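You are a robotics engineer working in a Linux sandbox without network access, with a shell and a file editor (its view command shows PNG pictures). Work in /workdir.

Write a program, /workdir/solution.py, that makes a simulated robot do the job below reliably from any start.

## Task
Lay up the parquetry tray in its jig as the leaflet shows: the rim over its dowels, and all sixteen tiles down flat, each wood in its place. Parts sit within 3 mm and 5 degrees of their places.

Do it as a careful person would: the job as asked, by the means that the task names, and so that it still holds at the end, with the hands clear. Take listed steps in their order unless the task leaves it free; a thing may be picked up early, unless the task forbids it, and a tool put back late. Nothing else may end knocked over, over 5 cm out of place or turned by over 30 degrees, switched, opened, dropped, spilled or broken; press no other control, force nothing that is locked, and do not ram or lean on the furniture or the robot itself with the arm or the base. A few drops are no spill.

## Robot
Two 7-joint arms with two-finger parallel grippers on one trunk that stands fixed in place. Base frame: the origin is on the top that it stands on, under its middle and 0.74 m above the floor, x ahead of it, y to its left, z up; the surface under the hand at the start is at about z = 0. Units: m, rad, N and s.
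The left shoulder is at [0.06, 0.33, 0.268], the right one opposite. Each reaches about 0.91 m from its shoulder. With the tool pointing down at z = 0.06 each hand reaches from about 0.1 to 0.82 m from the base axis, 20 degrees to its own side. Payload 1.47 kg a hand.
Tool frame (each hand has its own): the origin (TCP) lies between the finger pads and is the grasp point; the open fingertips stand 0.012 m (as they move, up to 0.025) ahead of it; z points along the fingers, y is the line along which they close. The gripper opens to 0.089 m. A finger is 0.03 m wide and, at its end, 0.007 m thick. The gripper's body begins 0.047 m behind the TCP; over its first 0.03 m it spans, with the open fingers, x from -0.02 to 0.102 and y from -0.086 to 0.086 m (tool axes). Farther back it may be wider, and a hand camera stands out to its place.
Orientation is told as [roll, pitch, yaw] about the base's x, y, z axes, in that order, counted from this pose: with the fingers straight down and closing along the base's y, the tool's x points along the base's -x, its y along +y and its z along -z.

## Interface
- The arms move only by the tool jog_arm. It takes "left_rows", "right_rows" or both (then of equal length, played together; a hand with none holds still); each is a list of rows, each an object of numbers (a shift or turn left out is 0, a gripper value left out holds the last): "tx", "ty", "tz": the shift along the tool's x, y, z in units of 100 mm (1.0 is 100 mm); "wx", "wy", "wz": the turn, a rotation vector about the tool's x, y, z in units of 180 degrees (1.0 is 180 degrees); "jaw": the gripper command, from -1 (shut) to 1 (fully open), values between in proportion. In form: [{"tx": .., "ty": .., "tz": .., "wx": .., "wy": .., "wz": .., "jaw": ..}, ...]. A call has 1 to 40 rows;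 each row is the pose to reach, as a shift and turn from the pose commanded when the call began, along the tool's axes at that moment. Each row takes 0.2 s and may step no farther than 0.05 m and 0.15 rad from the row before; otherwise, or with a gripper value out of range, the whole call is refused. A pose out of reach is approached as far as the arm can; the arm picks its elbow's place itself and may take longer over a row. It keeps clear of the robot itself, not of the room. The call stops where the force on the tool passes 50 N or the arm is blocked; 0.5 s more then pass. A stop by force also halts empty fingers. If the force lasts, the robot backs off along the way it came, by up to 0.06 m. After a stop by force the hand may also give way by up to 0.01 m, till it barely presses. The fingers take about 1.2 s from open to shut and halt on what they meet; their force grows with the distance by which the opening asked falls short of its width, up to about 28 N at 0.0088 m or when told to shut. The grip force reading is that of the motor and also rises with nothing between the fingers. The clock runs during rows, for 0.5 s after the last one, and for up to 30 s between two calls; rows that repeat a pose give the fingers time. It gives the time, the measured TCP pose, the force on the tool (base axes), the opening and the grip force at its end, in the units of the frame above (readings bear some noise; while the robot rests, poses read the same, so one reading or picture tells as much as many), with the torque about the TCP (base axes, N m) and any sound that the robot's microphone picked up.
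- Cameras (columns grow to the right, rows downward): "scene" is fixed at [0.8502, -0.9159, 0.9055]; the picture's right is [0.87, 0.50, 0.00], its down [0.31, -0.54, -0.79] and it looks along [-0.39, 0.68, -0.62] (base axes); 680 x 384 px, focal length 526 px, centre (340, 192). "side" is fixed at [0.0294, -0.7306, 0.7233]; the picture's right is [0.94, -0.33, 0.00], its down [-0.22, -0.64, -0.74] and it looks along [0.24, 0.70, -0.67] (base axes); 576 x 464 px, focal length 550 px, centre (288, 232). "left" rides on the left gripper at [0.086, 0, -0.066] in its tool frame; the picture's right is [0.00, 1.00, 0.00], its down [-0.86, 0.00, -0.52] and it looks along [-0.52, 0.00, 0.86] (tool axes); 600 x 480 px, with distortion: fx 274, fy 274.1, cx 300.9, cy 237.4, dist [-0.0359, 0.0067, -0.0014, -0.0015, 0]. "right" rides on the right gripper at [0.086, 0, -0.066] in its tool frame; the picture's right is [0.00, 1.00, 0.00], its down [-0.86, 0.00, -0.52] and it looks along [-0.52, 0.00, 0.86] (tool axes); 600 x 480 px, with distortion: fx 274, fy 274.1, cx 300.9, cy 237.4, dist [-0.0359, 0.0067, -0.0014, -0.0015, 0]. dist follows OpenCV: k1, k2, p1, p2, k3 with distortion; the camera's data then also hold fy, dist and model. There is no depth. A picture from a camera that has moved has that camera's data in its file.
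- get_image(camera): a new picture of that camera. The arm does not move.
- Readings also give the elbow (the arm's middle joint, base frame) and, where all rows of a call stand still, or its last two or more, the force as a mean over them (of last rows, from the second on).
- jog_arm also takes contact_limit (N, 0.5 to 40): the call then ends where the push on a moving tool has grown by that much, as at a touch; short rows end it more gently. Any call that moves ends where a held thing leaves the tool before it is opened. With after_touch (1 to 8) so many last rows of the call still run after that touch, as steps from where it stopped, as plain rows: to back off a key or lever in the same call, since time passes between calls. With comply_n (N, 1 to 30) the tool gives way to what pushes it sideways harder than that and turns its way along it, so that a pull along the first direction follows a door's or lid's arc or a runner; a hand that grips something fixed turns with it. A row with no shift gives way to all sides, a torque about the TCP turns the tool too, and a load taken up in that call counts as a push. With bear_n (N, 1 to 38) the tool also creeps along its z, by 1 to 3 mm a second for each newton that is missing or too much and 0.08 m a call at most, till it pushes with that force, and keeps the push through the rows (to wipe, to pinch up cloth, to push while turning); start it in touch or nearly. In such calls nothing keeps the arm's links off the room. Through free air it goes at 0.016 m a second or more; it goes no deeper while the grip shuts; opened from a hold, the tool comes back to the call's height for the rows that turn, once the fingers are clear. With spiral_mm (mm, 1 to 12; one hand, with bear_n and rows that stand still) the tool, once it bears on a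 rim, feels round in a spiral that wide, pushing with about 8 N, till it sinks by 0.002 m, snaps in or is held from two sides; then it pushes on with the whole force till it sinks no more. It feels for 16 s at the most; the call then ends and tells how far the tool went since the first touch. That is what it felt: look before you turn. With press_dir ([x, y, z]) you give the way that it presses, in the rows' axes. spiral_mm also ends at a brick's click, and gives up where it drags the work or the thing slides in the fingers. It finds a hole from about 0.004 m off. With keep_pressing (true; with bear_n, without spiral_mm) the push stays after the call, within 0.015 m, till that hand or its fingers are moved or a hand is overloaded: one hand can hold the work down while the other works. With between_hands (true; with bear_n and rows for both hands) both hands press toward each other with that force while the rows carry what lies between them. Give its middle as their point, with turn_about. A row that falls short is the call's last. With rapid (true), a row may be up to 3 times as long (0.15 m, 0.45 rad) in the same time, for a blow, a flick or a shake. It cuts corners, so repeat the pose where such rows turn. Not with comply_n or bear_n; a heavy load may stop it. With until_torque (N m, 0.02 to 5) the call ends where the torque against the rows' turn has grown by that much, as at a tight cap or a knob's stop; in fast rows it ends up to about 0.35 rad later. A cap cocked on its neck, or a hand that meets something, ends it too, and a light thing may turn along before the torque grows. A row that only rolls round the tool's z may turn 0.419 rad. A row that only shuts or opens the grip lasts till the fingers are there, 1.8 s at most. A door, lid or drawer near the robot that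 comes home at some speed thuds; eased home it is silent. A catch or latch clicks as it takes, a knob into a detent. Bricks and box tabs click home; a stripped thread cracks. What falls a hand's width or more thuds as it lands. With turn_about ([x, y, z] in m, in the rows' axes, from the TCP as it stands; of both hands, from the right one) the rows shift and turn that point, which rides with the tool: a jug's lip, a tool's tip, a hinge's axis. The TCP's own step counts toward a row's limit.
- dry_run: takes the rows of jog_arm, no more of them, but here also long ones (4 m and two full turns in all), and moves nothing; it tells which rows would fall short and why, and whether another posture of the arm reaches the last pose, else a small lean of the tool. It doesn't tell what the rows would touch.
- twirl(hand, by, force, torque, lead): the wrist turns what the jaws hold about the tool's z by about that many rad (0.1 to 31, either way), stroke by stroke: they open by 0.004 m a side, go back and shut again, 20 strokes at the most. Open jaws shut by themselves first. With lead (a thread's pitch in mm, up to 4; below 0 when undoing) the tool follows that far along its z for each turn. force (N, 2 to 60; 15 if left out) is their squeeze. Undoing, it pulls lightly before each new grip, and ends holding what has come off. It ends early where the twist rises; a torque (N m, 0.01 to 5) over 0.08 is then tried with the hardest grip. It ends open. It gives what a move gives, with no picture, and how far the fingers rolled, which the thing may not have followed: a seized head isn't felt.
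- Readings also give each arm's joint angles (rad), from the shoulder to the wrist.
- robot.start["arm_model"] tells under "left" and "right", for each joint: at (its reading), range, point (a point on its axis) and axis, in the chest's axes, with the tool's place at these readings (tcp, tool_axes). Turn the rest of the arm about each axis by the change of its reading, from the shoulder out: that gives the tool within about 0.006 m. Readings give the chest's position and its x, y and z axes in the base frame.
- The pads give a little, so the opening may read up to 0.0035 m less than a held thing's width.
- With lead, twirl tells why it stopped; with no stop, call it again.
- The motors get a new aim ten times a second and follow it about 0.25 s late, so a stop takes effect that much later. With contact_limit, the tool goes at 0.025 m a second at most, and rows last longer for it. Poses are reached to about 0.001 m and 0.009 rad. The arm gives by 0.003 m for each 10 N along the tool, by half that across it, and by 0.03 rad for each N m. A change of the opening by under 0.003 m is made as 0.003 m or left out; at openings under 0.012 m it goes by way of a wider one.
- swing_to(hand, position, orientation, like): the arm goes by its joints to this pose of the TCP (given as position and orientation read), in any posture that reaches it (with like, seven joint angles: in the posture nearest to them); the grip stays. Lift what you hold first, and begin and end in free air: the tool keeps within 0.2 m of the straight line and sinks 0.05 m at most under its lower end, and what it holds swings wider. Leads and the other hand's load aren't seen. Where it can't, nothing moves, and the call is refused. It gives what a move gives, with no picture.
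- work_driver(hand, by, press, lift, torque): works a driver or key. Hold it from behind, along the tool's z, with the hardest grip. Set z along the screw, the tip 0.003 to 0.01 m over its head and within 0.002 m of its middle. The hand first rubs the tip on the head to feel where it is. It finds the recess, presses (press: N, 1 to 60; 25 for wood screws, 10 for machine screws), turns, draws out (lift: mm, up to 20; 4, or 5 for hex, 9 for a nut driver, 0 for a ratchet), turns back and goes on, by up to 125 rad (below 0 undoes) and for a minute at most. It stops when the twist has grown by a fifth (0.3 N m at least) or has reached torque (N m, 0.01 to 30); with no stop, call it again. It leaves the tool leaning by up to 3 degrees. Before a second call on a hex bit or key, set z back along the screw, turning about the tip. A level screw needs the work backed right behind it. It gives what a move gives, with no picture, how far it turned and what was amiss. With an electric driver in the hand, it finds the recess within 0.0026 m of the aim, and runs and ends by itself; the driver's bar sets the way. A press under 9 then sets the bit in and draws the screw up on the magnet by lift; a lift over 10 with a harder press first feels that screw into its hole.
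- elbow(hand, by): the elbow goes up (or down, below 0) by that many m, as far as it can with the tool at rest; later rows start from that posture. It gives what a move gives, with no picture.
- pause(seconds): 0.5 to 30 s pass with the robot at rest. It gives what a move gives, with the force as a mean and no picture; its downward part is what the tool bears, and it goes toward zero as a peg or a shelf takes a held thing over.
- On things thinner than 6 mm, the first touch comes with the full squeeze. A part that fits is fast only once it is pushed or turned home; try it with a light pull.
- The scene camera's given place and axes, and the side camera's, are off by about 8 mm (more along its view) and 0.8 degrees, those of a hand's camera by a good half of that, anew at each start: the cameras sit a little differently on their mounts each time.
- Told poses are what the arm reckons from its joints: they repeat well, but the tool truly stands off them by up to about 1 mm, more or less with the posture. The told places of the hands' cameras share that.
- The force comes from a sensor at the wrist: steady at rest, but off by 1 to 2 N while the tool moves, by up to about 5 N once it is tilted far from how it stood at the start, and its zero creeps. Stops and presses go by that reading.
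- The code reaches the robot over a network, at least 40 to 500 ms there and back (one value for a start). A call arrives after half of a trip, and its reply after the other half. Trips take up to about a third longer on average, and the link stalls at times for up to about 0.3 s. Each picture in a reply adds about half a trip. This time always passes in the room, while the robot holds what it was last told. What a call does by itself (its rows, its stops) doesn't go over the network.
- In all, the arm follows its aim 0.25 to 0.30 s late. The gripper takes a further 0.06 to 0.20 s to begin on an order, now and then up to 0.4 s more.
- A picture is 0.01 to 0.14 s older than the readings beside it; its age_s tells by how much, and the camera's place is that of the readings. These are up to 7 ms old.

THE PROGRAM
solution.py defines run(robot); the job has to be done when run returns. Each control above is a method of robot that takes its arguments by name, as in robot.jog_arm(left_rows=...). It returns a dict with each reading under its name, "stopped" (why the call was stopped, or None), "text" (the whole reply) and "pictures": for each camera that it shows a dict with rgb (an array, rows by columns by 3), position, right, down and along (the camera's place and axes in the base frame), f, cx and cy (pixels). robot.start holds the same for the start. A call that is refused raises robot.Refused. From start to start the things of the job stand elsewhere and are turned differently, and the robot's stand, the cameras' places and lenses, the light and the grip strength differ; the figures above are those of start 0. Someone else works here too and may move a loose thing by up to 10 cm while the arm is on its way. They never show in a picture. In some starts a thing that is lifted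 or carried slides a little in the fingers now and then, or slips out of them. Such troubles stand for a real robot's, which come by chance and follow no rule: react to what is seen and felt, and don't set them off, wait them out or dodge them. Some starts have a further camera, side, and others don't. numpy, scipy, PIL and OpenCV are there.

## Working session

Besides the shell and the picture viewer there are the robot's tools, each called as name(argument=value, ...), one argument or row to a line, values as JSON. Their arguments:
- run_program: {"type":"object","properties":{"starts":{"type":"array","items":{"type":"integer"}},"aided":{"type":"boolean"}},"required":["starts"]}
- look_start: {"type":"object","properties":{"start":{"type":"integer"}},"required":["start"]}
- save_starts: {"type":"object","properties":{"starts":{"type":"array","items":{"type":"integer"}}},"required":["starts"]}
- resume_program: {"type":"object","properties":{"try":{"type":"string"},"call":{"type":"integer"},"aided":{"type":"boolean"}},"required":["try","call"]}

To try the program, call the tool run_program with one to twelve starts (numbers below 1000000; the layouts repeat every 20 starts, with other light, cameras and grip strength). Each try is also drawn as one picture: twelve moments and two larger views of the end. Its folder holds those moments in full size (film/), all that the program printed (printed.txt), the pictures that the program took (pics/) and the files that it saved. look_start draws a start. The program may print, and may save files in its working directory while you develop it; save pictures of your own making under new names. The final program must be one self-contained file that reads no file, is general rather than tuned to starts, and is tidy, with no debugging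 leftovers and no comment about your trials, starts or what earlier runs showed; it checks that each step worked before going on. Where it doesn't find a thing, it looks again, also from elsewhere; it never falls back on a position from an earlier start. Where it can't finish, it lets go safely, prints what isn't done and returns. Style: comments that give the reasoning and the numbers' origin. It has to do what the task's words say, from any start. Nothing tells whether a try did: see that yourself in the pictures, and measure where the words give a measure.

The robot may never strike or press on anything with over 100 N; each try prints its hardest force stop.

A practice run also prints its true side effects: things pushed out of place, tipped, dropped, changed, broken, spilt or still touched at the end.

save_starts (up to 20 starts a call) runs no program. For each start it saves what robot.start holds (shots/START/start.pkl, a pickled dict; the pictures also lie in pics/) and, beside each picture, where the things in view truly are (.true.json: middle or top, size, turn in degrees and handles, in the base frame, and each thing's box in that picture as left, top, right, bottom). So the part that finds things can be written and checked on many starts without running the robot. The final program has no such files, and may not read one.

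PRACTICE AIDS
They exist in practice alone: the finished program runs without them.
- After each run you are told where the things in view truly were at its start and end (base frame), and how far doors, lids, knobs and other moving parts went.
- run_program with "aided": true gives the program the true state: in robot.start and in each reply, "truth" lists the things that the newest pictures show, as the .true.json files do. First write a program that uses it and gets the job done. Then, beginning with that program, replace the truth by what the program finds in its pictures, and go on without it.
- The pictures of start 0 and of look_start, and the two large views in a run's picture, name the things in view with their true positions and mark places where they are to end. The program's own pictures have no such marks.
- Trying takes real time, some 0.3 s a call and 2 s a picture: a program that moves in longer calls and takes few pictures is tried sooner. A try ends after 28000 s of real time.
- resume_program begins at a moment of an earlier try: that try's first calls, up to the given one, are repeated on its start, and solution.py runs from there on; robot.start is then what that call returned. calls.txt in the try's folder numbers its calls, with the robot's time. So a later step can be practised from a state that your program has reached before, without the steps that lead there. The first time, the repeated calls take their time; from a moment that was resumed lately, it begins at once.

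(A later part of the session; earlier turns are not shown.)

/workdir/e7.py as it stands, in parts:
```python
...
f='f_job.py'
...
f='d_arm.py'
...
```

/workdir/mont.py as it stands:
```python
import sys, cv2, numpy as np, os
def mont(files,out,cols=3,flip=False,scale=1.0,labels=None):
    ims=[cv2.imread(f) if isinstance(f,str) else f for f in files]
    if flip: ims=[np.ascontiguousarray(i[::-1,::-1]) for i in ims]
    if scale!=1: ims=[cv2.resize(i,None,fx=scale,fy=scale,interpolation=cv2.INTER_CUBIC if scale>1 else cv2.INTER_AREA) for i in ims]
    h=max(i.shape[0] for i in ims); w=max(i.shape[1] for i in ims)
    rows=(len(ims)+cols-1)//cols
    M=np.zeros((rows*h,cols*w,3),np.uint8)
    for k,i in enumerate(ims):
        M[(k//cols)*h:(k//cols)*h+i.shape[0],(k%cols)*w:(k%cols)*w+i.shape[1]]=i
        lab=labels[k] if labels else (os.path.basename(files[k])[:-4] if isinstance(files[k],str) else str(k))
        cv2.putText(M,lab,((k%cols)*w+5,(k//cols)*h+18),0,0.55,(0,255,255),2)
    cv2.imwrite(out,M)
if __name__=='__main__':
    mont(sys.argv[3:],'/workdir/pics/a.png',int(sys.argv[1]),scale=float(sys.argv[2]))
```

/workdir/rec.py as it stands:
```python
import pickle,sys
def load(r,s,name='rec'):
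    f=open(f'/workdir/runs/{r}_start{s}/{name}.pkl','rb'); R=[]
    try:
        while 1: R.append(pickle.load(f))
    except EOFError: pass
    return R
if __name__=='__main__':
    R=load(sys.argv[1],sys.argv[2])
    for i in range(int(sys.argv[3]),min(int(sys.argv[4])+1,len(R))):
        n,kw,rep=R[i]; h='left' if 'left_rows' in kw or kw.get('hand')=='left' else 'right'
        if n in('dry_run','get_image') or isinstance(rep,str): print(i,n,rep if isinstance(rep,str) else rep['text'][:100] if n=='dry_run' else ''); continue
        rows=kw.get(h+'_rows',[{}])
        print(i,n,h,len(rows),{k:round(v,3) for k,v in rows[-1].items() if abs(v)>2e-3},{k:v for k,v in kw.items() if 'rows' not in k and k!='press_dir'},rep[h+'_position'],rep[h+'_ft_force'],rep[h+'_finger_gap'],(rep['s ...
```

run_program(
  starts=[600,601,602,604,606,608,610,611,613,614,617,619],
  aided=false,
)

```text
start 600: the program ran to its end; ended at 991 s after 578 calls; force stops 0; side effects: none; picture: runs/033_start600/film.png
truly, at the start (base frame, m): rim rail middle [0.475, 0.18, 0.013], turned -82.0 degrees; rim end middle [0.337, -0.381, 0.013], turned -88.0 degrees; rim rail middle [0.486, -0.01, 0.013], turned -90.0 degrees; rim end middle [0.384, 0.588, 0.013], turned 61.0 degrees; maple tile middle [0.465, 0.342, 0.007], turned -121.0 degrees; maple tile middle [0.386, -0.142, 0.007], turned -61.0 degrees; maple tile middle [0.386, 0.434, 0.007], turned -120.0 degrees; maple tile middle [0.125, -0.135, 0.007], turned -45.0 degrees; maple tile middle [0.307, 0.342, 0.007], turned -120.0 degrees; maple tile middle [0.386, -0.234, 0.007], turned -57.0 degrees; walnut tile middle [0.149, 0.252, 0.007], turned -104.0 degrees; walnut tile middle [0.465, 0.434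, 0.007], turned -119.0 degrees; walnut tile middle [0.202, 0.429, 0.007], turned -139.0 degrees; walnut tile middle [0.31, -0.262, 0.007], turned -93.0 degrees; walnut tile middle [0.557, -0.205, 0.007], turned -62.0 degrees; walnut tile middle [0.386, 0.342, 0.007], turned -119.0 degrees
truly, at the end (base frame, m): rim rail middle [0.405, 0.1, 0.032], turned 90.0 degrees; rim end middle [0.31, -0.02, 0.032], turned -90.0 degrees; rim rail middle [0.214, 0.1, 0.032], turned -90.0 degrees; rim end middle [0.31, 0.22, 0.032], turned 90.0 degrees; maple tile middle [0.332, 0.114, 0.026], turned 60.0 degrees; maple tile middle [0.245, 0.163, 0.026], turned -120.0 degrees; maple tile middle [0.245, 0.113, 0.026], turned 60.0 degrees; maple tile middle [0.288, 0.038, 0.026], turned 60.0 degrees; maple tile middle [0.375, 0.038, 0.026], turned 60.0 degrees; maple tile middle [0.288, 0.188, 0.026], turned 60.0 degrees; walnut tile middle [0.332, 0.038, 0.026], turned -61.0 degrees; walnut tile middle [0.288, 0.113, 0.026], turned 120.0 degrees; walnut tile middle [0.245, 0.038, 0.026], turned 120.0 degrees; walnut tile middle [0.374, 0.163, 0.026], turned 120.0 degrees; walnut tile middle [0.331, 0.188, 0.026], turned -60.0 degrees; walnut tile middle [0.375, 0.113, 0.026], turned 120.0 degrees
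Trying again: it does not sit in the fingers as it should
Trying again: it slipped out of the fingers
Trying again: it slipped out of the fingers

start 601: the program ran to its end; ended at 764 s after 503 calls; force stops 0; side effects: none; picture: runs/033_start601/film.png
truly, at the start (base frame, m): rim rail middle [0.482, 0.094, 0.013], turned -77.0 degrees; rim end middle [0.272, -0.492, 0.013], turned -97.0 degrees; rim rail middle [0.483, -0.094, 0.013], turned -80.0 degrees; rim end middle [0.293, 0.459, 0.013], turned 92.0 degrees; maple tile middle [0.465, 0.242, 0.007], turned -121.0 degrees; maple tile middle [0.383, -0.23, 0.007], turned -69.0 degrees; maple tile middle [0.386, 0.334, 0.007], turned -120.0 degrees; maple tile middle [0.217, -0.226, 0.007], turned -83.0 degrees; maple tile middle [0.307, 0.242, 0.007], turned -120.0 degrees; maple tile middle [0.386, -0.334, 0.007], turned -57.0 degrees; walnut tile middle [0.144, 0.236, 0.007], turned -139.0 degrees; walnut tile middle [0.549, 0.262, 0.007], turned -119.0 degrees; walnut tile middle [0.214, 0.337, 0.007], turned -115.0 degrees; walnut tile middle [0.307, -0.334, 0.007], turned -62.0 degrees; walnut tile middle [0.544, -0.342, 0.007], turned -42.0 degrees; walnut tile middle [0.387, 0.242, 0.007], turned -114.0 degrees
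truly, at the end (base frame, m): rim rail middle [0.406, 0.001, 0.032], turned 90.0 degrees; rim end middle [0.31, -0.12, 0.032], turned -90.0 degrees; rim rail middle [0.214, 0.001, 0.032], turned -90.0 degrees; rim end middle [0.31, 0.121, 0.032], turned 90.0 degrees; maple tile middle [0.332, 0.014, 0.026], turned -120.0 degrees; maple tile middle [0.245, 0.063, 0.026], turned -120.0 degrees; maple tile middle [0.375, -0.062, 0.026], turned 60.0 degrees; maple tile middle [0.288, -0.062, 0.026], turned -120.0 degrees; maple tile middle [0.245, 0.013, 0.026], turned -120.0 degrees; maple tile middle [0.289, 0.088, 0.026], turned 60.0 degrees; walnut tile middle [0.332, -0.062, 0.026], turned 120.0 degrees; walnut tile middle [0.288, 0.014, 0.026], turned 120.0 degrees; walnut tile middle [0.245, -0.062, 0.026], turned 120.0 degrees; walnut tile middle [0.375, 0.063, 0.026], turned -60.0 degrees; walnut tile middle [0.332, 0.088, 0.026], turned 120.0 degrees; walnut tile middle [0.375, 0.014, 0.026], turned -60.0 degrees

start 602: the program ran to its end; ended at 805 s after 549 calls; force stops 0; side effects: none; picture: runs/033_start602/film.png
truly, at the start (base frame, m): rim rail middle [0.467, 0.094, 0.013], turned -87.0 degrees; rim end middle [0.33, -0.502, 0.013], turned -115.0 degrees; rim rail middle [0.49, -0.098, 0.013], turned -92.0 degrees; rim end middle [0.272, 0.475, 0.013], turned 105.0 degrees; maple tile middle [0.465, 0.242, 0.007], turned -121.0 degrees; maple tile middle [0.384, -0.237, 0.007], turned -79.0 degrees; maple tile middle [0.386, 0.334, 0.007], turned -120.0 degrees; maple tile middle [0.137, -0.142, 0.007], turned -56.0 degrees; maple tile middle [0.307, 0.242, 0.007], turned -120.0 degrees; maple tile middle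 [0.386, -0.334, 0.007], turned -57.0 degrees; walnut tile middle [0.11, 0.205, 0.007], turned -105.0 degrees; walnut tile middle [0.504, 0.338, 0.007], turned -118.0 degrees; walnut tile middle [0.209, 0.299, 0.007], turned -109.0 degrees; walnut tile middle [0.307, -0.334, 0.007], turned -62.0 degrees; walnut tile middle [0.55, -0.324, 0.007], turned -86.0 degrees; walnut tile middle [0.386, 0.242, 0.007], turned -119.0 degrees
truly, at the end (base frame, m): rim rail middle [0.405, 0.0, 0.032], turned 90.0 degrees; rim end middle [0.31, -0.12, 0.032], turned -90.0 degrees; rim rail middle [0.214, 0.0, 0.032], turned -90.0 degrees; rim end middle [0.31, 0.12, 0.032], turned 90.0 degrees; maple tile middle [0.331, 0.014, 0.026], turned -120.0 degrees; maple tile middle [0.245, 0.063, 0.026], turned -120.0 degrees; maple tile middle [0.375, -0.062, 0.026], turned 60.0 degrees; maple tile middle [0.288, -0.062, 0.026], turned -120.0 degrees; maple tile middle [0.245, 0.013, 0.026], turned -120.0 degrees; maple tile middle [0.288, 0.088, 0.026], turned 60.0 degrees; walnut tile middle [0.245, -0.062, 0.026], turned -60.0 degrees; walnut tile middle [0.288, 0.014, 0.026], turned 120.0 degrees; walnut tile middle [0.331, -0.061, 0.026], turned 120.0 degrees; walnut tile middle [0.374, 0.063, 0.026], turned -60.0 degrees; walnut tile middle [0.331, 0.088, 0.026], turned -60.0 degrees; walnut tile middle [0.374, 0.013, 0.026], turned -60.0 degrees
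Trying again: the right arm fell short

start 604: the program ran to its end; ended at 918 s after 537 calls; force stops 0; side effects: none; picture: runs/033_start604/film.png
truly, at the start (base frame, m): rim rail middle [0.487, 0.107, 0.013], turned -111.0 degrees; rim end middle [0.221, -0.483, 0.013], turned -72.0 degrees; rim rail middle [0.477, -0.094, 0.013], turned -82.0 degrees; rim end middle [0.231, 0.463, 0.013], turned 89.0 degrees; maple tile middle [0.465, 0.242, 0.007], turned -121.0 degrees; maple tile middle [0.381, -0.229, 0.007], turned -78.0 degrees; maple tile middle [0.386, 0.334, 0.007], turned -120.0 degrees; maple tile middle [0.185, -0.233, 0.007], turned -68.0 degrees; maple tile middle [0.307, 0.242, 0.007], turned -120.0 degrees; maple tile middle [0.386, -0.334, 0.007], turned -57.0 degrees; walnut tile middle [0.127, 0.207, 0.007], turned -111.0 degrees; walnut tile middle [0.474, 0.366, 0.007], turned -153.0 degrees; walnut tile middle [0.166, 0.339, 0.007], turned -134.0 degrees; walnut tile middle [0.307, -0.339, 0.007], turned -65.0 degrees; walnut tile middle [0.551, -0.283, 0.007], turned -71.0 degrees; walnut tile middle [0.386, 0.242, 0.007], turned -119.0 degrees
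truly, at the end (base frame, m): rim rail middle [0.405, 0.0, 0.032], turned 90.0 degrees; rim end middle [0.31, -0.12, 0.032], turned -90.0 degrees; rim rail middle [0.214, 0.0, 0.032], turned -90.0 degrees; rim end middle [0.31, 0.12, 0.032], turned 90.0 degrees; maple tile middle [0.331, 0.014, 0.026], turned -120.0 degrees; maple tile middle [0.245, 0.063, 0.026], turned -120.0 degrees; maple tile middle [0.375, -0.062, 0.026], turned 60.0 degrees; maple tile middle [0.288, -0.063, 0.026], turned -120.0 degrees; maple tile middle [0.245, 0.013, 0.026], turned -120.0 degrees; maple tile middle [0.288, 0.088, 0.026], turned 60.0 degrees; walnut tile middle [0.245, -0.062, 0.026], turned -60.0 degrees; walnut tile middle [0.288, 0.014, 0.026], turned 120.0 degrees; walnut tile middle [0.332, -0.062, 0.026], turned 120.0 degrees; walnut tile middle [0.374, 0.063, 0.026], turned -60.0 degrees; walnut tile middle [0.331, 0.088, 0.026], turned 120.0 degrees; walnut tile middle [0.374, 0.013, 0.026], turned -60.0 degrees
Trying again: the fingers did not close on it

start 606: the program ran to its end; ended at 817 s after 523 calls; force stops 0; side effects: none; picture: runs/033_start606/film.png
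truly, at the start (base frame, m): rim rail middle [0.454, 0.088, 0.013], turned -96.0 degrees; rim end middle [0.32, -0.481, 0.013], turned -77.0 degrees; rim rail middle [0.492, -0.108, 0.013], turned -85.0 degrees; rim end middle [0.284, 0.465, 0.013], turned 92.0 degrees; maple tile middle [0.465, 0.242, 0.007], turned -121.0 degrees; maple tile middle [0.386, -0.242, 0.007], turned -61.0 degrees; maple tile middle [0.386, 0.334, 0.007], turned -120.0 degrees; maple tile middle [0.142, -0.238, 0.007], turned -86.0 degrees; maple tile middle [0.308, 0.218, 0.007], turned -113.0 degrees; maple tile middle [0.386, -0.334, 0.007], turned -57.0 degrees; walnut tile middle [0.104, 0.138, 0.007], turned -133.0 degrees; walnut tile middle [0.563, 0.32, 0.007], turned -87.0 degrees; walnut tile middle [0.182, 0.287, 0.007], turned -121.0 degrees; walnut tile middle [0.23, -0.233, 0.007], turned -75.0 degrees; walnut tile middle [0.517, -0.352, 0.007], turned -56.0 degrees; walnut tile middle [0.386, 0.242, 0.007], turned -119.0 degrees
truly, at the end (base frame, m): rim rail middle [0.214, 0.001, 0.032], turned -90.0 degrees; rim end middle [0.31, -0.12, 0.032], turned -90.0 degrees; rim rail middle [0.405, 0.0, 0.032], turned 90.0 degrees; rim end middle [0.31, 0.121, 0.032], turned 90.0 degrees; maple tile middle [0.245, 0.013, 0.026], turned -120.0 degrees; maple tile middle [0.245, 0.063, 0.026], turned -120.0 degrees; maple tile middle [0.332, 0.014, 0.026], turned -120.0 degrees; maple tile middle [0.288, -0.062, 0.026], turned -120.0 degrees; maple tile middle [0.375, -0.062, 0.026], turned -120.0 degrees; maple tile middle [0.288, 0.088, 0.026], turned 60.0 degrees; walnut tile middle [0.245, -0.062, 0.026], turned -60.0 degrees; walnut tile middle [0.374, 0.063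, 0.026], turned -60.0 degrees; walnut tile middle [0.331, -0.062, 0.026], turned 120.0 degrees; walnut tile middle [0.374, 0.014, 0.026], turned -60.0 degrees; walnut tile middle [0.331, 0.088, 0.026], turned 120.0 degrees; walnut tile middle [0.288, 0.014, 0.026], turned 120.0 degrees

start 608: the program ran to its end; ended at 949 s after 503 calls; force stops 0; side effects: none; picture: runs/033_start608/film.png
truly, at the start (base frame, m): rim rail middle [0.476, -0.003, 0.013], turned -92.0 degrees; rim end middle [0.238, -0.566, 0.013], turned -84.0 degrees; rim rail middle [0.481, -0.207, 0.013], turned -89.0 degrees; rim end middle [0.294, 0.356, 0.013], turned 83.0 degrees; maple tile middle [0.465, 0.142, 0.007], turned -121.0 degrees; maple tile middle [0.386, -0.342, 0.007], turned -61.0 degrees; maple tile middle [0.386, 0.234, 0.007], turned -120.0 degrees; maple tile middle [0.194, -0.34, 0.007], turned -70.0 degrees; maple tile middle [0.307, 0.129, 0.007], turned -112.0 degrees; maple tile middle [0.386, -0.434, 0.007], turned -57.0 degrees; walnut tile middle [0.184, 0.111, 0.007], turned -141.0 degrees; walnut tile middle [0.484, 0.248, 0.007], turned -120.0 degrees; walnut tile middle [0.156, 0.229, 0.007], turned -116.0 degrees; walnut tile middle [0.307, -0.434, 0.007], turned -62.0 degrees; walnut tile middle [0.475, -0.449, 0.007], turned -53.0 degrees; walnut tile middle [0.386, 0.142, 0.007], turned -119.0 degrees
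truly, at the end (base frame, m): rim rail middle [0.405, -0.1, 0.032], turned 90.0 degrees; rim end middle [0.31, -0.22, 0.032], turned -90.0 degrees; rim rail middle [0.214, -0.1, 0.032], turned -90.0 degrees; rim end middle [0.31, 0.02, 0.032], turned 90.0 degrees; maple tile middle [0.331, -0.086, 0.026], turned -120.0 degrees; maple tile middle [0.245, -0.088, 0.026], turned 60.0 degrees; maple tile middle [0.375, -0.162, 0.026], turned -120.0 degrees; maple tile middle [0.288, -0.162, 0.026], turned 60.0 degrees; maple tile middle [0.245, -0.038, 0.026], turned -120.0 degrees; maple tile middle [0.288, -0.012, 0.026], turned 60.0 degrees; walnut tile middle [0.245, -0.162, 0.026], turned -60.0 degrees; walnut tile middle [0.374, -0.087, 0.026], turned -60.0 degrees; walnut tile middle [0.331, -0.163, 0.026], turned -59.0 degrees; walnut tile middle [0.287, -0.086, 0.026], turned 120.0 degrees; walnut tile middle [0.331, -0.012, 0.026], turned 120.0 degrees; walnut tile middle [0.374, -0.037, 0.026], turned 120.0 degrees

start 610: the program ran to its end; ended at 1308 s after 645 calls; force stops 0; side effects: none; picture: runs/033_start610/film.png
truly, at the start (base frame, m): rim rail middle [0.468, 0.078, 0.013], turned -105.0 degrees; rim end middle [0.424, -0.472, 0.013], turned -86.0 degrees; rim rail middle [0.481, -0.108, 0.013], turned -94.0 degrees; rim end middle [0.312, 0.493, 0.013], turned 103.0 degrees; maple tile middle [0.465, 0.242, 0.007], turned -121.0 degrees; maple tile middle [0.386, -0.242, 0.007], turned -61.0 degrees; maple tile middle [0.398, 0.361, 0.007], turned -95.0 degrees; maple tile middle [0.12, -0.122, 0.007], turned -42.0 degrees; maple tile middle [0.307, 0.242, 0.007], turned -120.0 degrees; maple tile middle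 [0.386, -0.334, 0.007], turned -57.0 degrees; walnut tile middle [0.156, 0.15, 0.007], turned -98.0 degrees; walnut tile middle [0.483, 0.361, 0.007], turned -128.0 degrees; walnut tile middle [0.2, 0.275, 0.007], turned -80.0 degrees; walnut tile middle [0.307, -0.334, 0.007], turned -62.0 degrees; walnut tile middle [0.512, -0.338, 0.007], turned -53.0 degrees; walnut tile middle [0.386, 0.242, 0.007], turned -119.0 degrees
truly, at the end (base frame, m): rim rail middle [0.405, 0.0, 0.032], turned 90.0 degrees; rim end middle [0.309, -0.12, 0.032], turned -90.0 degrees; rim rail middle [0.214, 0.0, 0.032], turned -90.0 degrees; rim end middle [0.31, 0.12, 0.032], turned 90.0 degrees; maple tile middle [0.374, -0.062, 0.026], turned -119.0 degrees; maple tile middle [0.245, 0.063, 0.026], turned -120.0 degrees; maple tile middle [0.331, 0.014, 0.026], turned -120.0 degrees; maple tile middle [0.288, -0.061, 0.026], turned 60.0 degrees; maple tile middle [0.245, 0.013, 0.026], turned -120.0 degrees; maple tile middle [0.288, 0.088, 0.026], turned 60.0 degrees; walnut tile middle [0.33, -0.06, 0.026], turned -60.0 degrees; walnut tile middle [0.288, 0.014, 0.026], turned 120.0 degrees; walnut tile middle [0.245, -0.062, 0.026], turned -60.0 degrees; walnut tile middle [0.374, 0.063, 0.026], turned -60.0 degrees; walnut tile middle [0.331, 0.088, 0.026], turned 120.0 degrees; walnut tile middle [0.374, 0.013, 0.026], turned -60.0 degrees
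Trying again: it does not sit in the fingers as it should
Trying again: it slipped out of the fingers
Trying again: it slipped out of the fingers
Trying again: it does not slide
Trying again: it does not slide
Trying again: it does not slide
Trying again: it does not slide

start 611: the program ran to its end; ended at 859 s after 505 calls; force stops 0; side effects: none; picture: runs/033_start611/film.png
truly, at the start (base frame, m): rim rail middle [0.467, -0.009, 0.013], turned -97.0 degrees; rim end middle [0.282, -0.559, 0.013], turned -86.0 degrees; rim rail middle [0.482, -0.198, 0.013], turned -78.0 degrees; rim end middle [0.449, 0.381, 0.013], turned 107.0 degrees; maple tile middle [0.465, 0.142, 0.007], turned -121.0 degrees; maple tile middle [0.389, -0.325, 0.007], turned -69.0 degrees; maple tile middle [0.386, 0.234, 0.007], turned -120.0 degrees; maple tile middle [0.185, -0.327, 0.007], turned -71.0 degrees; maple tile middle [0.307, 0.142, 0.007], turned -120.0 degrees; maple tile middle [0.386, -0.434, 0.007], turned -57.0 degrees; walnut tile middle [0.129, 0.136, 0.007], turned -124.0 degrees; walnut tile middle [0.525, 0.235, 0.007], turned -117.0 degrees; walnut tile middle [0.225, 0.218, 0.007], turned -104.0 degrees; walnut tile middle [0.307, -0.434, 0.007], turned -62.0 degrees; walnut tile middle [0.527, -0.437, 0.007], turned -83.0 degrees; walnut tile middle [0.382, 0.138, 0.007], turned -104.0 degrees
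truly, at the end (base frame, m): rim rail middle [0.405, -0.1, 0.032], turned 90.0 degrees; rim end middle [0.31, -0.22, 0.032], turned -90.0 degrees; rim rail middle [0.214, -0.1, 0.032], turned -90.0 degrees; rim end middle [0.31, 0.02, 0.032], turned 90.0 degrees; maple tile middle [0.331, -0.086, 0.026], turned -120.0 degrees; maple tile middle [0.245, -0.087, 0.026], turned -120.0 degrees; maple tile middle [0.375, -0.162, 0.026], turned -120.0 degrees; maple tile middle [0.288, -0.162, 0.026], turned 60.0 degrees; maple tile middle [0.288, -0.012, 0.026], turned -120.0 degrees; maple tile middle [0.245, -0.037, 0.026], turned 60.0 degrees; walnut tile middle [0.245, -0.162, 0.026], turned -60.0 degrees; walnut tile middle [0.374, -0.086, 0.026], turned -60.0 degrees; walnut tile middle [0.331, -0.161, 0.026], turned -61.0 degrees; walnut tile middle [0.288, -0.086, 0.026], turned 120.0 degrees; walnut tile middle [0.374, -0.037, 0.026], turned -60.0 degrees; walnut tile middle [0.331, -0.012, 0.026], turned -60.0 degrees
Trying again: it slipped out of the fingers

start 613: the program ran to its end; ended at 827 s after 543 calls; force stops 0; side effects: none; picture: runs/033_start613/film.png
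truly, at the start (base frame, m): rim rail middle [0.492, 0.1, 0.013], turned -84.0 degrees; rim end middle [0.249, -0.488, 0.013], turned -74.0 degrees; rim rail middle [0.479, -0.089, 0.013], turned -82.0 degrees; rim end middle [0.279, 0.485, 0.013], turned 96.0 degrees; maple tile middle [0.465, 0.242, 0.007], turned -121.0 degrees; maple tile middle [0.38, -0.231, 0.007], turned -77.0 degrees; maple tile middle [0.386, 0.334, 0.007], turned -120.0 degrees; maple tile middle [0.18, -0.229, 0.007], turned -69.0 degrees; maple tile middle [0.307, 0.242, 0.007], turned -120.0 degrees; maple tile middle [0.386, -0.334, 0.007], turned -57.0 degrees; walnut tile middle [0.157, 0.232, 0.007], turned -140.0 degrees; walnut tile middle [0.486, 0.344, 0.007], turned -93.0 degrees; walnut tile middle [0.22, 0.336, 0.007], turned -131.0 degrees; walnut tile middle [0.307, -0.334, 0.007], turned -62.0 degrees; walnut tile middle [0.47, -0.375, 0.007], turned -56.0 degrees; walnut tile middle [0.386, 0.242, 0.007], turned -119.0 degrees
truly, at the end (base frame, m): rim rail middle [0.406, 0.0, 0.032], turned 90.0 degrees; rim end middle [0.31, -0.12, 0.032], turned -90.0 degrees; rim rail middle [0.214, 0.001, 0.032], turned -90.0 degrees; rim end middle [0.31, 0.121, 0.032], turned 90.0 degrees; maple tile middle [0.332, 0.014, 0.026], turned -120.0 degrees; maple tile middle [0.245, 0.063, 0.026], turned -120.0 degrees; maple tile middle [0.375, -0.062, 0.026], turned 61.0 degrees; maple tile middle [0.288, -0.062, 0.026], turned -120.0 degrees; maple tile middle [0.245, 0.013, 0.026], turned -120.0 degrees; maple tile middle [0.289, 0.088, 0.026], turned 60.0 degrees; walnut tile middle [0.332, -0.062, 0.026], turned 121.0 degrees; walnut tile middle [0.288, 0.014, 0.026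], turned 120.0 degrees; walnut tile middle [0.245, -0.062, 0.026], turned 120.0 degrees; walnut tile middle [0.375, 0.063, 0.026], turned -60.0 degrees; walnut tile middle [0.331, 0.088, 0.026], turned 120.0 degrees; walnut tile middle [0.375, 0.014, 0.026], turned -60.0 degrees
Trying again: it slipped out of the fingers
Trying again: it slipped out of the fingers

start 614: the program ran to its end; ended at 892 s after 567 calls; force stops 0; side effects: none; picture: runs/033_start614/film.png
truly, at the start (base frame, m): rim rail middle [0.414, 0.332, 0.013], turned -92.0 degrees; rim end middle [0.341, -0.246, 0.013], turned -122.0 degrees; rim rail middle [0.424, 0.146, 0.013], turned -104.0 degrees; rim end middle [0.21, 0.749, 0.013], turned 101.0 degrees; maple tile middle [0.415, 0.492, 0.007], turned -121.0 degrees; maple tile middle [0.336, 0.008, 0.007], turned -61.0 degrees; maple tile middle [0.336, 0.584, 0.007], turned -120.0 degrees; maple tile middle [0.117, 0.034, 0.007], turned -22.0 degrees; maple tile middle [0.257, 0.484, 0.007], turned -117.0 degrees; maple tile middle [0.336, -0.084, 0.007], turned -57.0 degrees; walnut tile middle [0.102, 0.464, 0.007], turned -132.0 degrees; walnut tile middle [0.434, 0.626, 0.007], turned -88.0 degrees; walnut tile middle [0.143, 0.615, 0.007], turned -109.0 degrees; walnut tile middle [0.257, -0.084, 0.007], turned -62.0 degrees; walnut tile middle [0.415, -0.084, 0.007], turned -62.0 degrees; walnut tile middle [0.336, 0.492, 0.007], turned -119.0 degrees
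truly, at the end (base frame, m): rim rail middle [0.356, 0.25, 0.032], turned 90.0 degrees; rim end middle [0.26, 0.13, 0.032], turned -90.0 degrees; rim rail middle [0.164, 0.251, 0.032], turned -90.0 degrees; rim end middle [0.26, 0.371, 0.032], turned 90.0 degrees; maple tile middle [0.238, 0.338, 0.026], turned -120.0 degrees; maple tile middle [0.195, 0.263, 0.026], turned 60.0 degrees; maple tile middle [0.195, 0.313, 0.026], turned -120.0 degrees; maple tile middle [0.238, 0.188, 0.026], turned -120.0 degrees; maple tile middle [0.325, 0.189, 0.026], turned 60.0 degrees; maple tile middle [0.282, 0.264, 0.026], turned 60.0 degrees; walnut tile middle [0.281, 0.189, 0.026], turned 119.0 degrees; walnut tile middle [0.282, 0.338, 0.026], turned 120.0 degrees; walnut tile middle [0.195, 0.188, 0.026], turned -60.0 degrees; walnut tile middle [0.325, 0.313, 0.026], turned -60.0 degrees; walnut tile middle [0.325, 0.264, 0.026], turned -60.0 degrees; walnut tile middle [0.239, 0.264, 0.026], turned 120.0 degrees
Trying again: it slipped out of the fingers
Trying again: the left arm fell short
Trying again: it slipped out of the fingers

start 617: the program ran to its end; ended at 858 s after 566 calls; force stops 0; side effects: none; picture: runs/033_start617/film.png
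truly, at the start (base frame, m): rim rail middle [0.467, 0.088, 0.013], turned -96.0 degrees; rim end middle [0.354, -0.457, 0.013], turned -88.0 degrees; rim rail middle [0.494, -0.109, 0.013], turned -89.0 degrees; rim end middle [0.306, 0.495, 0.013], turned 88.0 degrees; maple tile middle [0.465, 0.242, 0.007], turned -121.0 degrees; maple tile middle [0.386, -0.242, 0.007], turned -61.0 degrees; maple tile middle [0.386, 0.334, 0.007], turned -120.0 degrees; maple tile middle [0.166, -0.211, 0.007], turned -88.0 degrees; maple tile middle [0.307, 0.242, 0.007], turned -120.0 degrees; maple tile middle [0.386, -0.334, 0.007], turned -57.0 degrees; walnut tile middle [0.187, 0.222, 0.007], turned -157.0 degrees; walnut tile middle [0.493, 0.366, 0.007], turned -145.0 degrees; walnut tile middle [0.203, 0.328, 0.007], turned -132.0 degrees; walnut tile middle [0.307, -0.334, 0.007], turned -62.0 degrees; walnut tile middle [0.491, -0.342, 0.007], turned -86.0 degrees; walnut tile middle [0.386, 0.242, 0.007], turned -119.0 degrees
truly, at the end (base frame, m): rim rail middle [0.406, 0.001, 0.032], turned 90.0 degrees; rim end middle [0.31, -0.12, 0.032], turned -90.0 degrees; rim rail middle [0.214, 0.001, 0.032], turned -90.0 degrees; rim end middle [0.31, 0.121, 0.032], turned 90.0 degrees; maple tile middle [0.332, 0.014, 0.026], turned -120.0 degrees; maple tile middle [0.245, 0.063, 0.026], turned -120.0 degrees; maple tile middle [0.375, -0.062, 0.026], turned 60.0 degrees; maple tile middle [0.288, -0.062, 0.026], turned -120.0 degrees; maple tile middle [0.245, 0.013, 0.026], turned -120.0 degrees; maple tile middle [0.289, 0.088, 0.026], turned 60.0 degrees; walnut tile middle [0.245, -0.062, 0.026], turned 120.0 degrees; walnut tile middle [0.288, 0.014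, 0.026], turned 120.0 degrees; walnut tile middle [0.332, -0.062, 0.026], turned 120.0 degrees; walnut tile middle [0.375, 0.063, 0.026], turned -60.0 degrees; walnut tile middle [0.332, 0.088, 0.026], turned -60.0 degrees; walnut tile middle [0.375, 0.014, 0.026], turned -60.0 degrees
Trying again: it slipped out of the fingers
Trying again: it slipped out of the fingers

start 619: the program ran to its end; ended at 919 s after 533 calls; force stops 0; side effects: none; picture: runs/033_start619/film.png
truly, at the start (base frame, m): rim rail middle [0.503, 0.099, 0.013], turned -85.0 degrees; rim end middle [0.442, -0.473, 0.013], turned -87.0 degrees; rim rail middle [0.488, -0.101, 0.013], turned -88.0 degrees; rim end middle [0.381, 0.482, 0.013], turned 90.0 degrees; maple tile middle [0.465, 0.242, 0.007], turned -121.0 degrees; maple tile middle [0.386, -0.242, 0.007], turned -61.0 degrees; maple tile middle [0.386, 0.334, 0.007], turned -120.0 degrees; maple tile middle [0.189, -0.232, 0.007], turned -48.0 degrees; maple tile middle [0.307, 0.242, 0.007], turned -120.0 degrees; maple tile middle [0.386, -0.334, 0.007], turned -57.0 degrees; walnut tile middle [0.184, 0.228, 0.007], turned -112.0 degrees; walnut tile middle [0.461, 0.352, 0.007], turned -106.0 degrees; walnut tile middle [0.171, 0.353, 0.007], turned -144.0 degrees; walnut tile middle [0.307, -0.334, 0.007], turned -62.0 degrees; walnut tile middle [0.554, -0.295, 0.007], turned -75.0 degrees; walnut tile middle [0.385, 0.217, 0.007], turned -112.0 degrees
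truly, at the end (base frame, m): rim rail middle [0.406, 0.0, 0.032], turned 90.0 degrees; rim end middle [0.31, -0.12, 0.032], turned -90.0 degrees; rim rail middle [0.214, 0.001, 0.032], turned -90.0 degrees; rim end middle [0.31, 0.121, 0.032], turned 90.0 degrees; maple tile middle [0.332, 0.014, 0.026], turned -120.0 degrees; maple tile middle [0.245, 0.063, 0.026], turned -120.0 degrees; maple tile middle [0.375, -0.062, 0.026], turned 60.0 degrees; maple tile middle [0.288, -0.062, 0.026], turned -120.0 degrees; maple tile middle [0.245, 0.013, 0.026], turned -120.0 degrees; maple tile middle [0.289, 0.088, 0.026], turned 60.0 degrees; walnut tile middle [0.245, -0.062, 0.026], turned -60.0 degrees; walnut tile middle [0.288, 0.014, 0.026], turned 120.0 degrees; walnut tile middle [0.332, -0.061, 0.026], turned 120.0 degrees; walnut tile middle [0.375, 0.063, 0.026], turned -60.0 degrees; walnut tile middle [0.332, 0.088, 0.026], turned -60.0 degrees; walnut tile middle [0.375, 0.014, 0.026], turned -60.0 degrees
```

```bash
cd /workdir && cmp solution.py final_2.py && ls runs/033_start610 runs/033_start610/film && cat runs/033_start610/printed.txt && ls runs/033_start610/pics | wc -l && ls runs/033_start610/pics | tail -8; cat off.py | head -40
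```

```text
runs/033_start610:
calls.txt
film
film.png
pics
printed.txt
solution.py

runs/033_start610/film:
00_0s.png
01_40s.png
02_80s.png
03_128s.png
04_195s.png
05_293s.png
06_453s.png
07_633s.png
08_821s.png
09_963s.png
10_1148s.png
11_1308s.png
Trying again: it does not sit in the fingers as it should
Trying again: it slipped out of the fingers
Trying again: it slipped out of the fingers
Trying again: it does not slide
Trying again: it does not slide
Trying again: it does not slide
Trying again: it does not slide
228
639_right.json
639_right.png
692_right.json
692_right.png
695_right.json
695_right.png
698_right.json
698_right.png
# offline helpers: views(run,start) -> list of (snap, View)
import pickle,glob,json,sys,os,time
exec(open('/workdir/solution.py').read().split('# ---- dev shim')[0])
def log(*a,**k): pass
from rec import load
from mont import mont
np.set_printoptions(precision=2,suppress=True,linewidth=200)
class _A: pass
import functools
load=functools.lru_cache(4)(load)
def getview(r,s,n):
    sn=load(r,s,'snap'); sn=sn[n-1 if n>0 else n]; F=sorted((f for f in glob.glob(f'/workdir/runs/{r}_start{s}/pics/*.png') if '/000_' not in f),key=lambda f:int(f.split('/')[-1].split('_')[0]))
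    f=F[n-1 if n>0 else n]; p=json.load(open(f[:-4]+'.json')); p['rgb']=cv2.imread(f)[...,::-1]
    a=_A(); a.pose,a.gap,a.mount,a.table,a.name=sn['pose'],sn['gap'],sn['mount'],sn['table'],sn['arm']
    v=View(p,a); v.raw=p['rgb']
    j=Scene(); j.jig=sn['jig'] is not None and Part('jig',sn['jig']) or None; j.leaflet=Part('leaflet',sn['leaflet']) if sn['leaflet'] is not None else None
    j.laid=[PLACES[k] for k in sn['laid']]; j.loose=[Part(k,p,w or 'oak') for k,p,w in sn['loose']]; j.sn=sn
    if 'bare' in sn: j.bare=np.unpackbits(sn['bare']).reshape(j.bare.shape).astype(bool)
    for p in j.loose: p.range=0.3; p.score=0.8
    return j,v
def draw(v,parts,others,k=2,window=3):
    im=cv2.resize(v.raw[:420,:,::-1],None,fx=k,fy=k,interpolation=cv2.INTER_CUBIC)
    for p in parts:
        pts,sl,e,w=v.edge_errors(p,others,window)
        if not len(pts): continue
        for px,ee,ww in zip(v.project(pts),e,w):
            c=(255,0,0) if ww==0 else (0,200,0) if abs(ee)<0.6 else (0,255,255) if abs(ee)<1.2 else (0,0,255)
            cv2.circle(im,tuple(((px+.5)*k*16-8).astype(int)),24,c,-1,cv2.LINE_AA,4)
    return im
```

View /workdir/runs/033_start610/film.png

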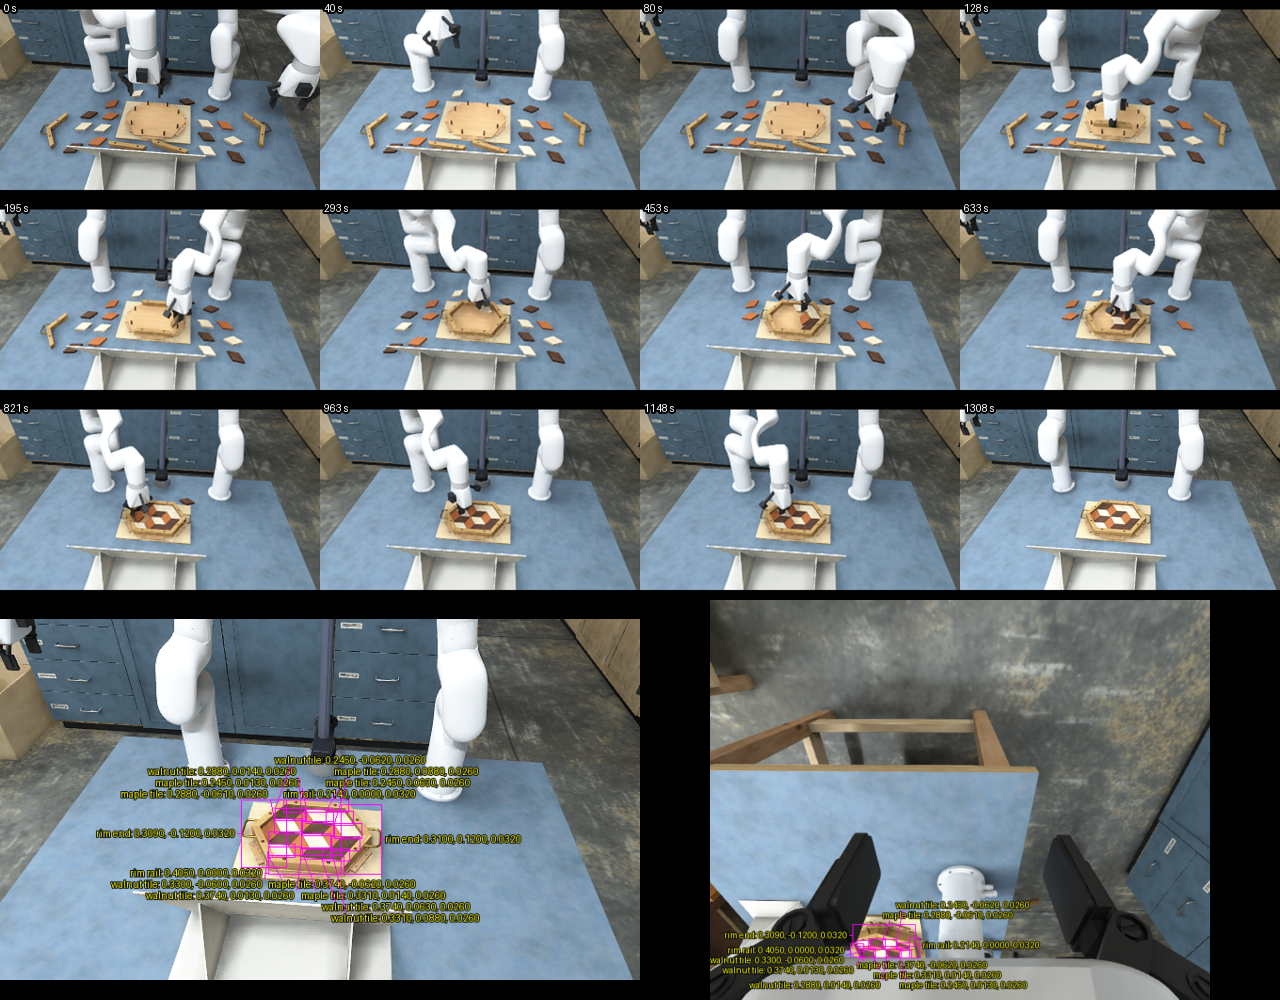

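```bash
cd /workdir && cat sp.py; ls runs/033_start610/pics/*.png | sed 's/.*\///' | sort -n | awk '{printf "%d:%s ", NR, $0}' | tr ' ' '\n' | tail -42 | tr '\n' ' '; echo; tail -135 runs/033_start610/calls.txt | tr '\n' ';' | cut -c1-5000
```

```text
# sp.py run start cols scale pic numbers...  (program pictures by order, 1-based)
import sys,glob,cv2
from mont import mont
r,s,c,sc=sys.argv[1:5]; F=sorted((f for f in glob.glob(f'/workdir/runs/{r}_start{s}/pics/*.png') if '/000_' not in f),key=lambda f:int(f.split('/')[-1].split('_')[0]))
N=[int(x) for x in sys.argv[5:]]
mont([cv2.imread(F[n-1 if n>0 else n])[:420] for n in N],'/workdir/pics/a.png',int(c),scale=float(sc),labels=[str(n) for n in N])
73:401_left.png 74:403_left.png 75:408_left.png 76:415_left.png 77:417_left.png 78:422_left.png 79:436_left.png 80:439_left.png 81:444_left.png 82:458_left.png 83:466_right.png 84:471_right.png 85:477_right.png 86:482_right.png 87:494_right.png 88:503_right.png 89:506_right.png 90:511_right.png 91:519_right.png 92:530_left.png 93:535_left.png 94:542_left.png 95:544_left.png 96:554_right.png 97:556_right.png 98:558_right.png 99:568_right.png 100:570_right.png 101:572_right.png 102:588_right.png 103:591_right.png 104:593_right.png 105:607_right.png 106:609_right.png 107:611_right.png 108:625_right.png 109:628_right.png 110:630_right.png 111:639_right.png 112:692_right.png 113:695_right.png 114:698_right.png 
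511 974.4 s jog_arm;512 975.7 s jog_arm;513 980.8 s jog_arm;514 982.2 s jog_arm;515 983.6 s elbow;516 984.0 s get_image;517 987.7 s jog_arm;518 988.0 s get_image;519 991.8 s jog_arm;520 992.3 s get_image;521 1002.0 s jog_arm;522 1005.5 s jog_arm;523 1006.9 s elbow;524 1009.7 s swing_to;525 1025.7 s jog_arm;526 1027.0 s elbow;527 1028.1 s jog_arm;528 1029.3 s elbow;529 1030.8 s jog_arm;530 1032.9 s jog_arm;531 1041.2 s jog_arm;532 1042.5 s jog_arm;533 1044.0 s jog_arm;534 1045.4 s elbow;535 1045.7 s get_image;536 1049.5 s jog_arm;537 1050.7 s elbow;538 1051.0 s get_image;539 1054.7 s jog_arm;540 1055.0 s get_image;541 1065.6 s jog_arm;542 1068.3 s jog_arm;543 1069.5 s elbow;544 1071.4 s swing_to;545 1088.1 s jog_arm;546 1089.6 s elbow;547 1091.5 s jog_arm;548 1093.5 s jog_arm;549 1101.9 s jog_arm;550 1103.2 s jog_arm;551 1104.9 s jog_arm;552 1106.3 s elbow;553 1106.8 s get_image;554 1110.4 s jog_arm;555 1110.8 s get_image;556 1114.4 s jog_arm;557 1114.7 s get_image;558 1124.6 s jog_arm;559 1127.3 s jog_arm;560 1128.5 s elbow;561 1130.5 s swing_to;562 1148.2 s jog_arm;563 1149.7 s elbow;564 1150.8 s jog_arm;565 1153.0 s jog_arm;566 1161.3 s jog_arm;567 1162.7 s jog_arm;568 1164.3 s jog_arm;569 1165.7 s elbow;570 1166.1 s get_image;571 1169.7 s jog_arm;572 1170.8 s elbow;573 1171.2 s get_image;574 1174.8 s jog_arm;575 1175.1 s get_image;576 1185.8 s jog_arm;577 1188.5 s jog_arm;578 1189.7 s elbow;579 1191.7 s swing_to;580 1197.5 s jog_arm;581 1198.9 s elbow;582 1200.0 s jog_arm;583 1201.1 s elbow;584 1201.5 s get_image;585 1203.5 s jog_arm;586 1204.8 s elbow;587 1206.0 s jog_arm;588 1207.9 s jog_arm;589 1209.3 s jog_arm;590 1211.8 s jog_arm;591 1213.2 s elbow;592 1214.5 s jog_arm;593 1215.8 s jog_arm;594 1217.6 s jog_arm;595 1218.7 s jog_arm;596 1220.0 s jog_arm;597 1225.3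 s jog_arm;598 1226.6 s jog_arm;599 1227.8 s elbow;600 1228.9 s jog_arm;601 1230.2 s jog_arm;602 1231.9 s jog_arm;603 1233.0 s jog_arm;604 1234.4 s jog_arm;605 1237.0 s jog_arm;606 1238.2 s elbow;607 1239.4 s jog_arm;608 1240.6 s jog_arm;609 1242.4 s jog_arm;610 1243.5 s jog_arm;611 1244.8 s jog_arm;612 1247.3 s jog_arm;613 1248.8 s elbow;614 1250.0 s jog_arm;615 1251.2 s jog_arm;616 1253.0 s jog_arm;617 1254.0 s jog_arm;618 1255.3 s jog_arm;619 1257.8 s jog_arm;620 1258.9 s elbow;621 1260.0 s jog_arm;622 1262.0 s jog_arm;623 1263.7 s jog_arm;624 1264.8 s jog_arm;625 1266.0 s jog_arm;626 1268.5 s jog_arm;627 1269.9 s elbow;628 1271.1 s jog_arm;629 1272.4 s jog_arm;630 1274.2 s jog_arm;631 1275.2 s jog_arm;632 1276.5 s jog_arm;633 1278.2 s jog_arm;634 1279.5 s elbow;635 1279.9 s get_image;636 1283.6 s jog_arm;637 1284.8 s elbow;638 1285.1 s get_image;639 1288.8 s jog_arm;640 1290.0 s elbow;641 1290.3 s get_image;642 1298.7 s jog_arm;643 1302.4 s jog_arm;644 1304.0 s elbow;645 1307.5 s swing_to;
```

```bash
cd /workdir && python3 - <<'E'
import glob,cv2
from mont import mont
F=sorted((f for f in glob.glob('runs/033_start610/pics/*.png') if '/000_' not in f),key=lambda f:int(f.split('/')[-1].split('_')[0]))
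N=[94,95,97,100,103,106,109,111,113]
mont([cv2.imread(F[n-1])[:420] for n in N],'pics/a.png',3,scale=0.85,labels=[str(n) for n in N])
E
```

```text
Traceback (most recent call last):
  File "<stdin>", line 5, in <module>
IndexError: list index out of range
```

View /workdir/pics/a.png

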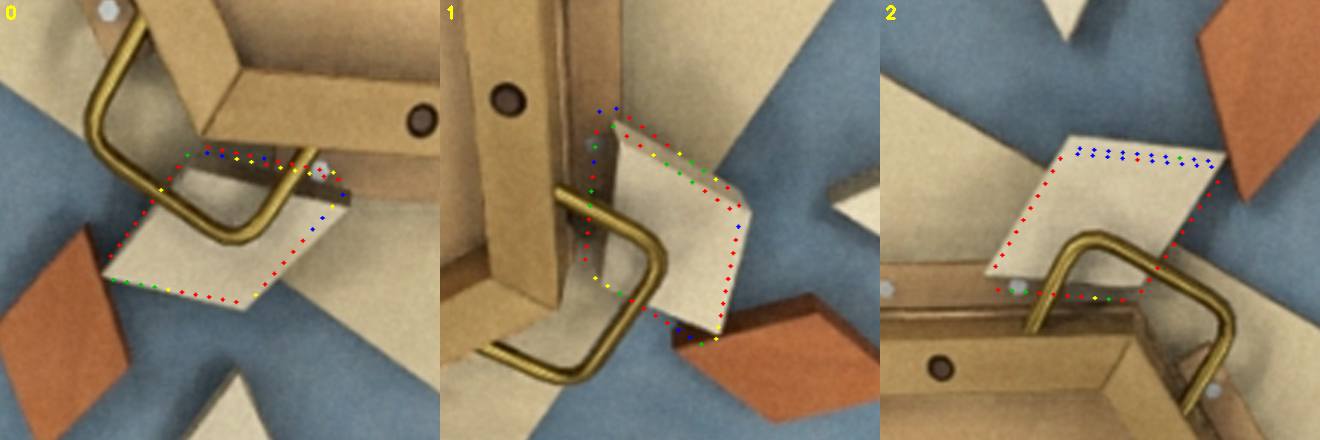

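```bash
cd /workdir && python3 - <<'E'
import glob,cv2
from mont import mont
N=['535_left','544_left','556_right','570_right','591_right','609_right','628_right','639_right','695_right']
mont([cv2.imread(f'runs/033_start610/pics/{n}.png')[:420] for n in N],'pics/a.png',3,scale=0.85,labels=N)
E
```

```text
(no output)
```

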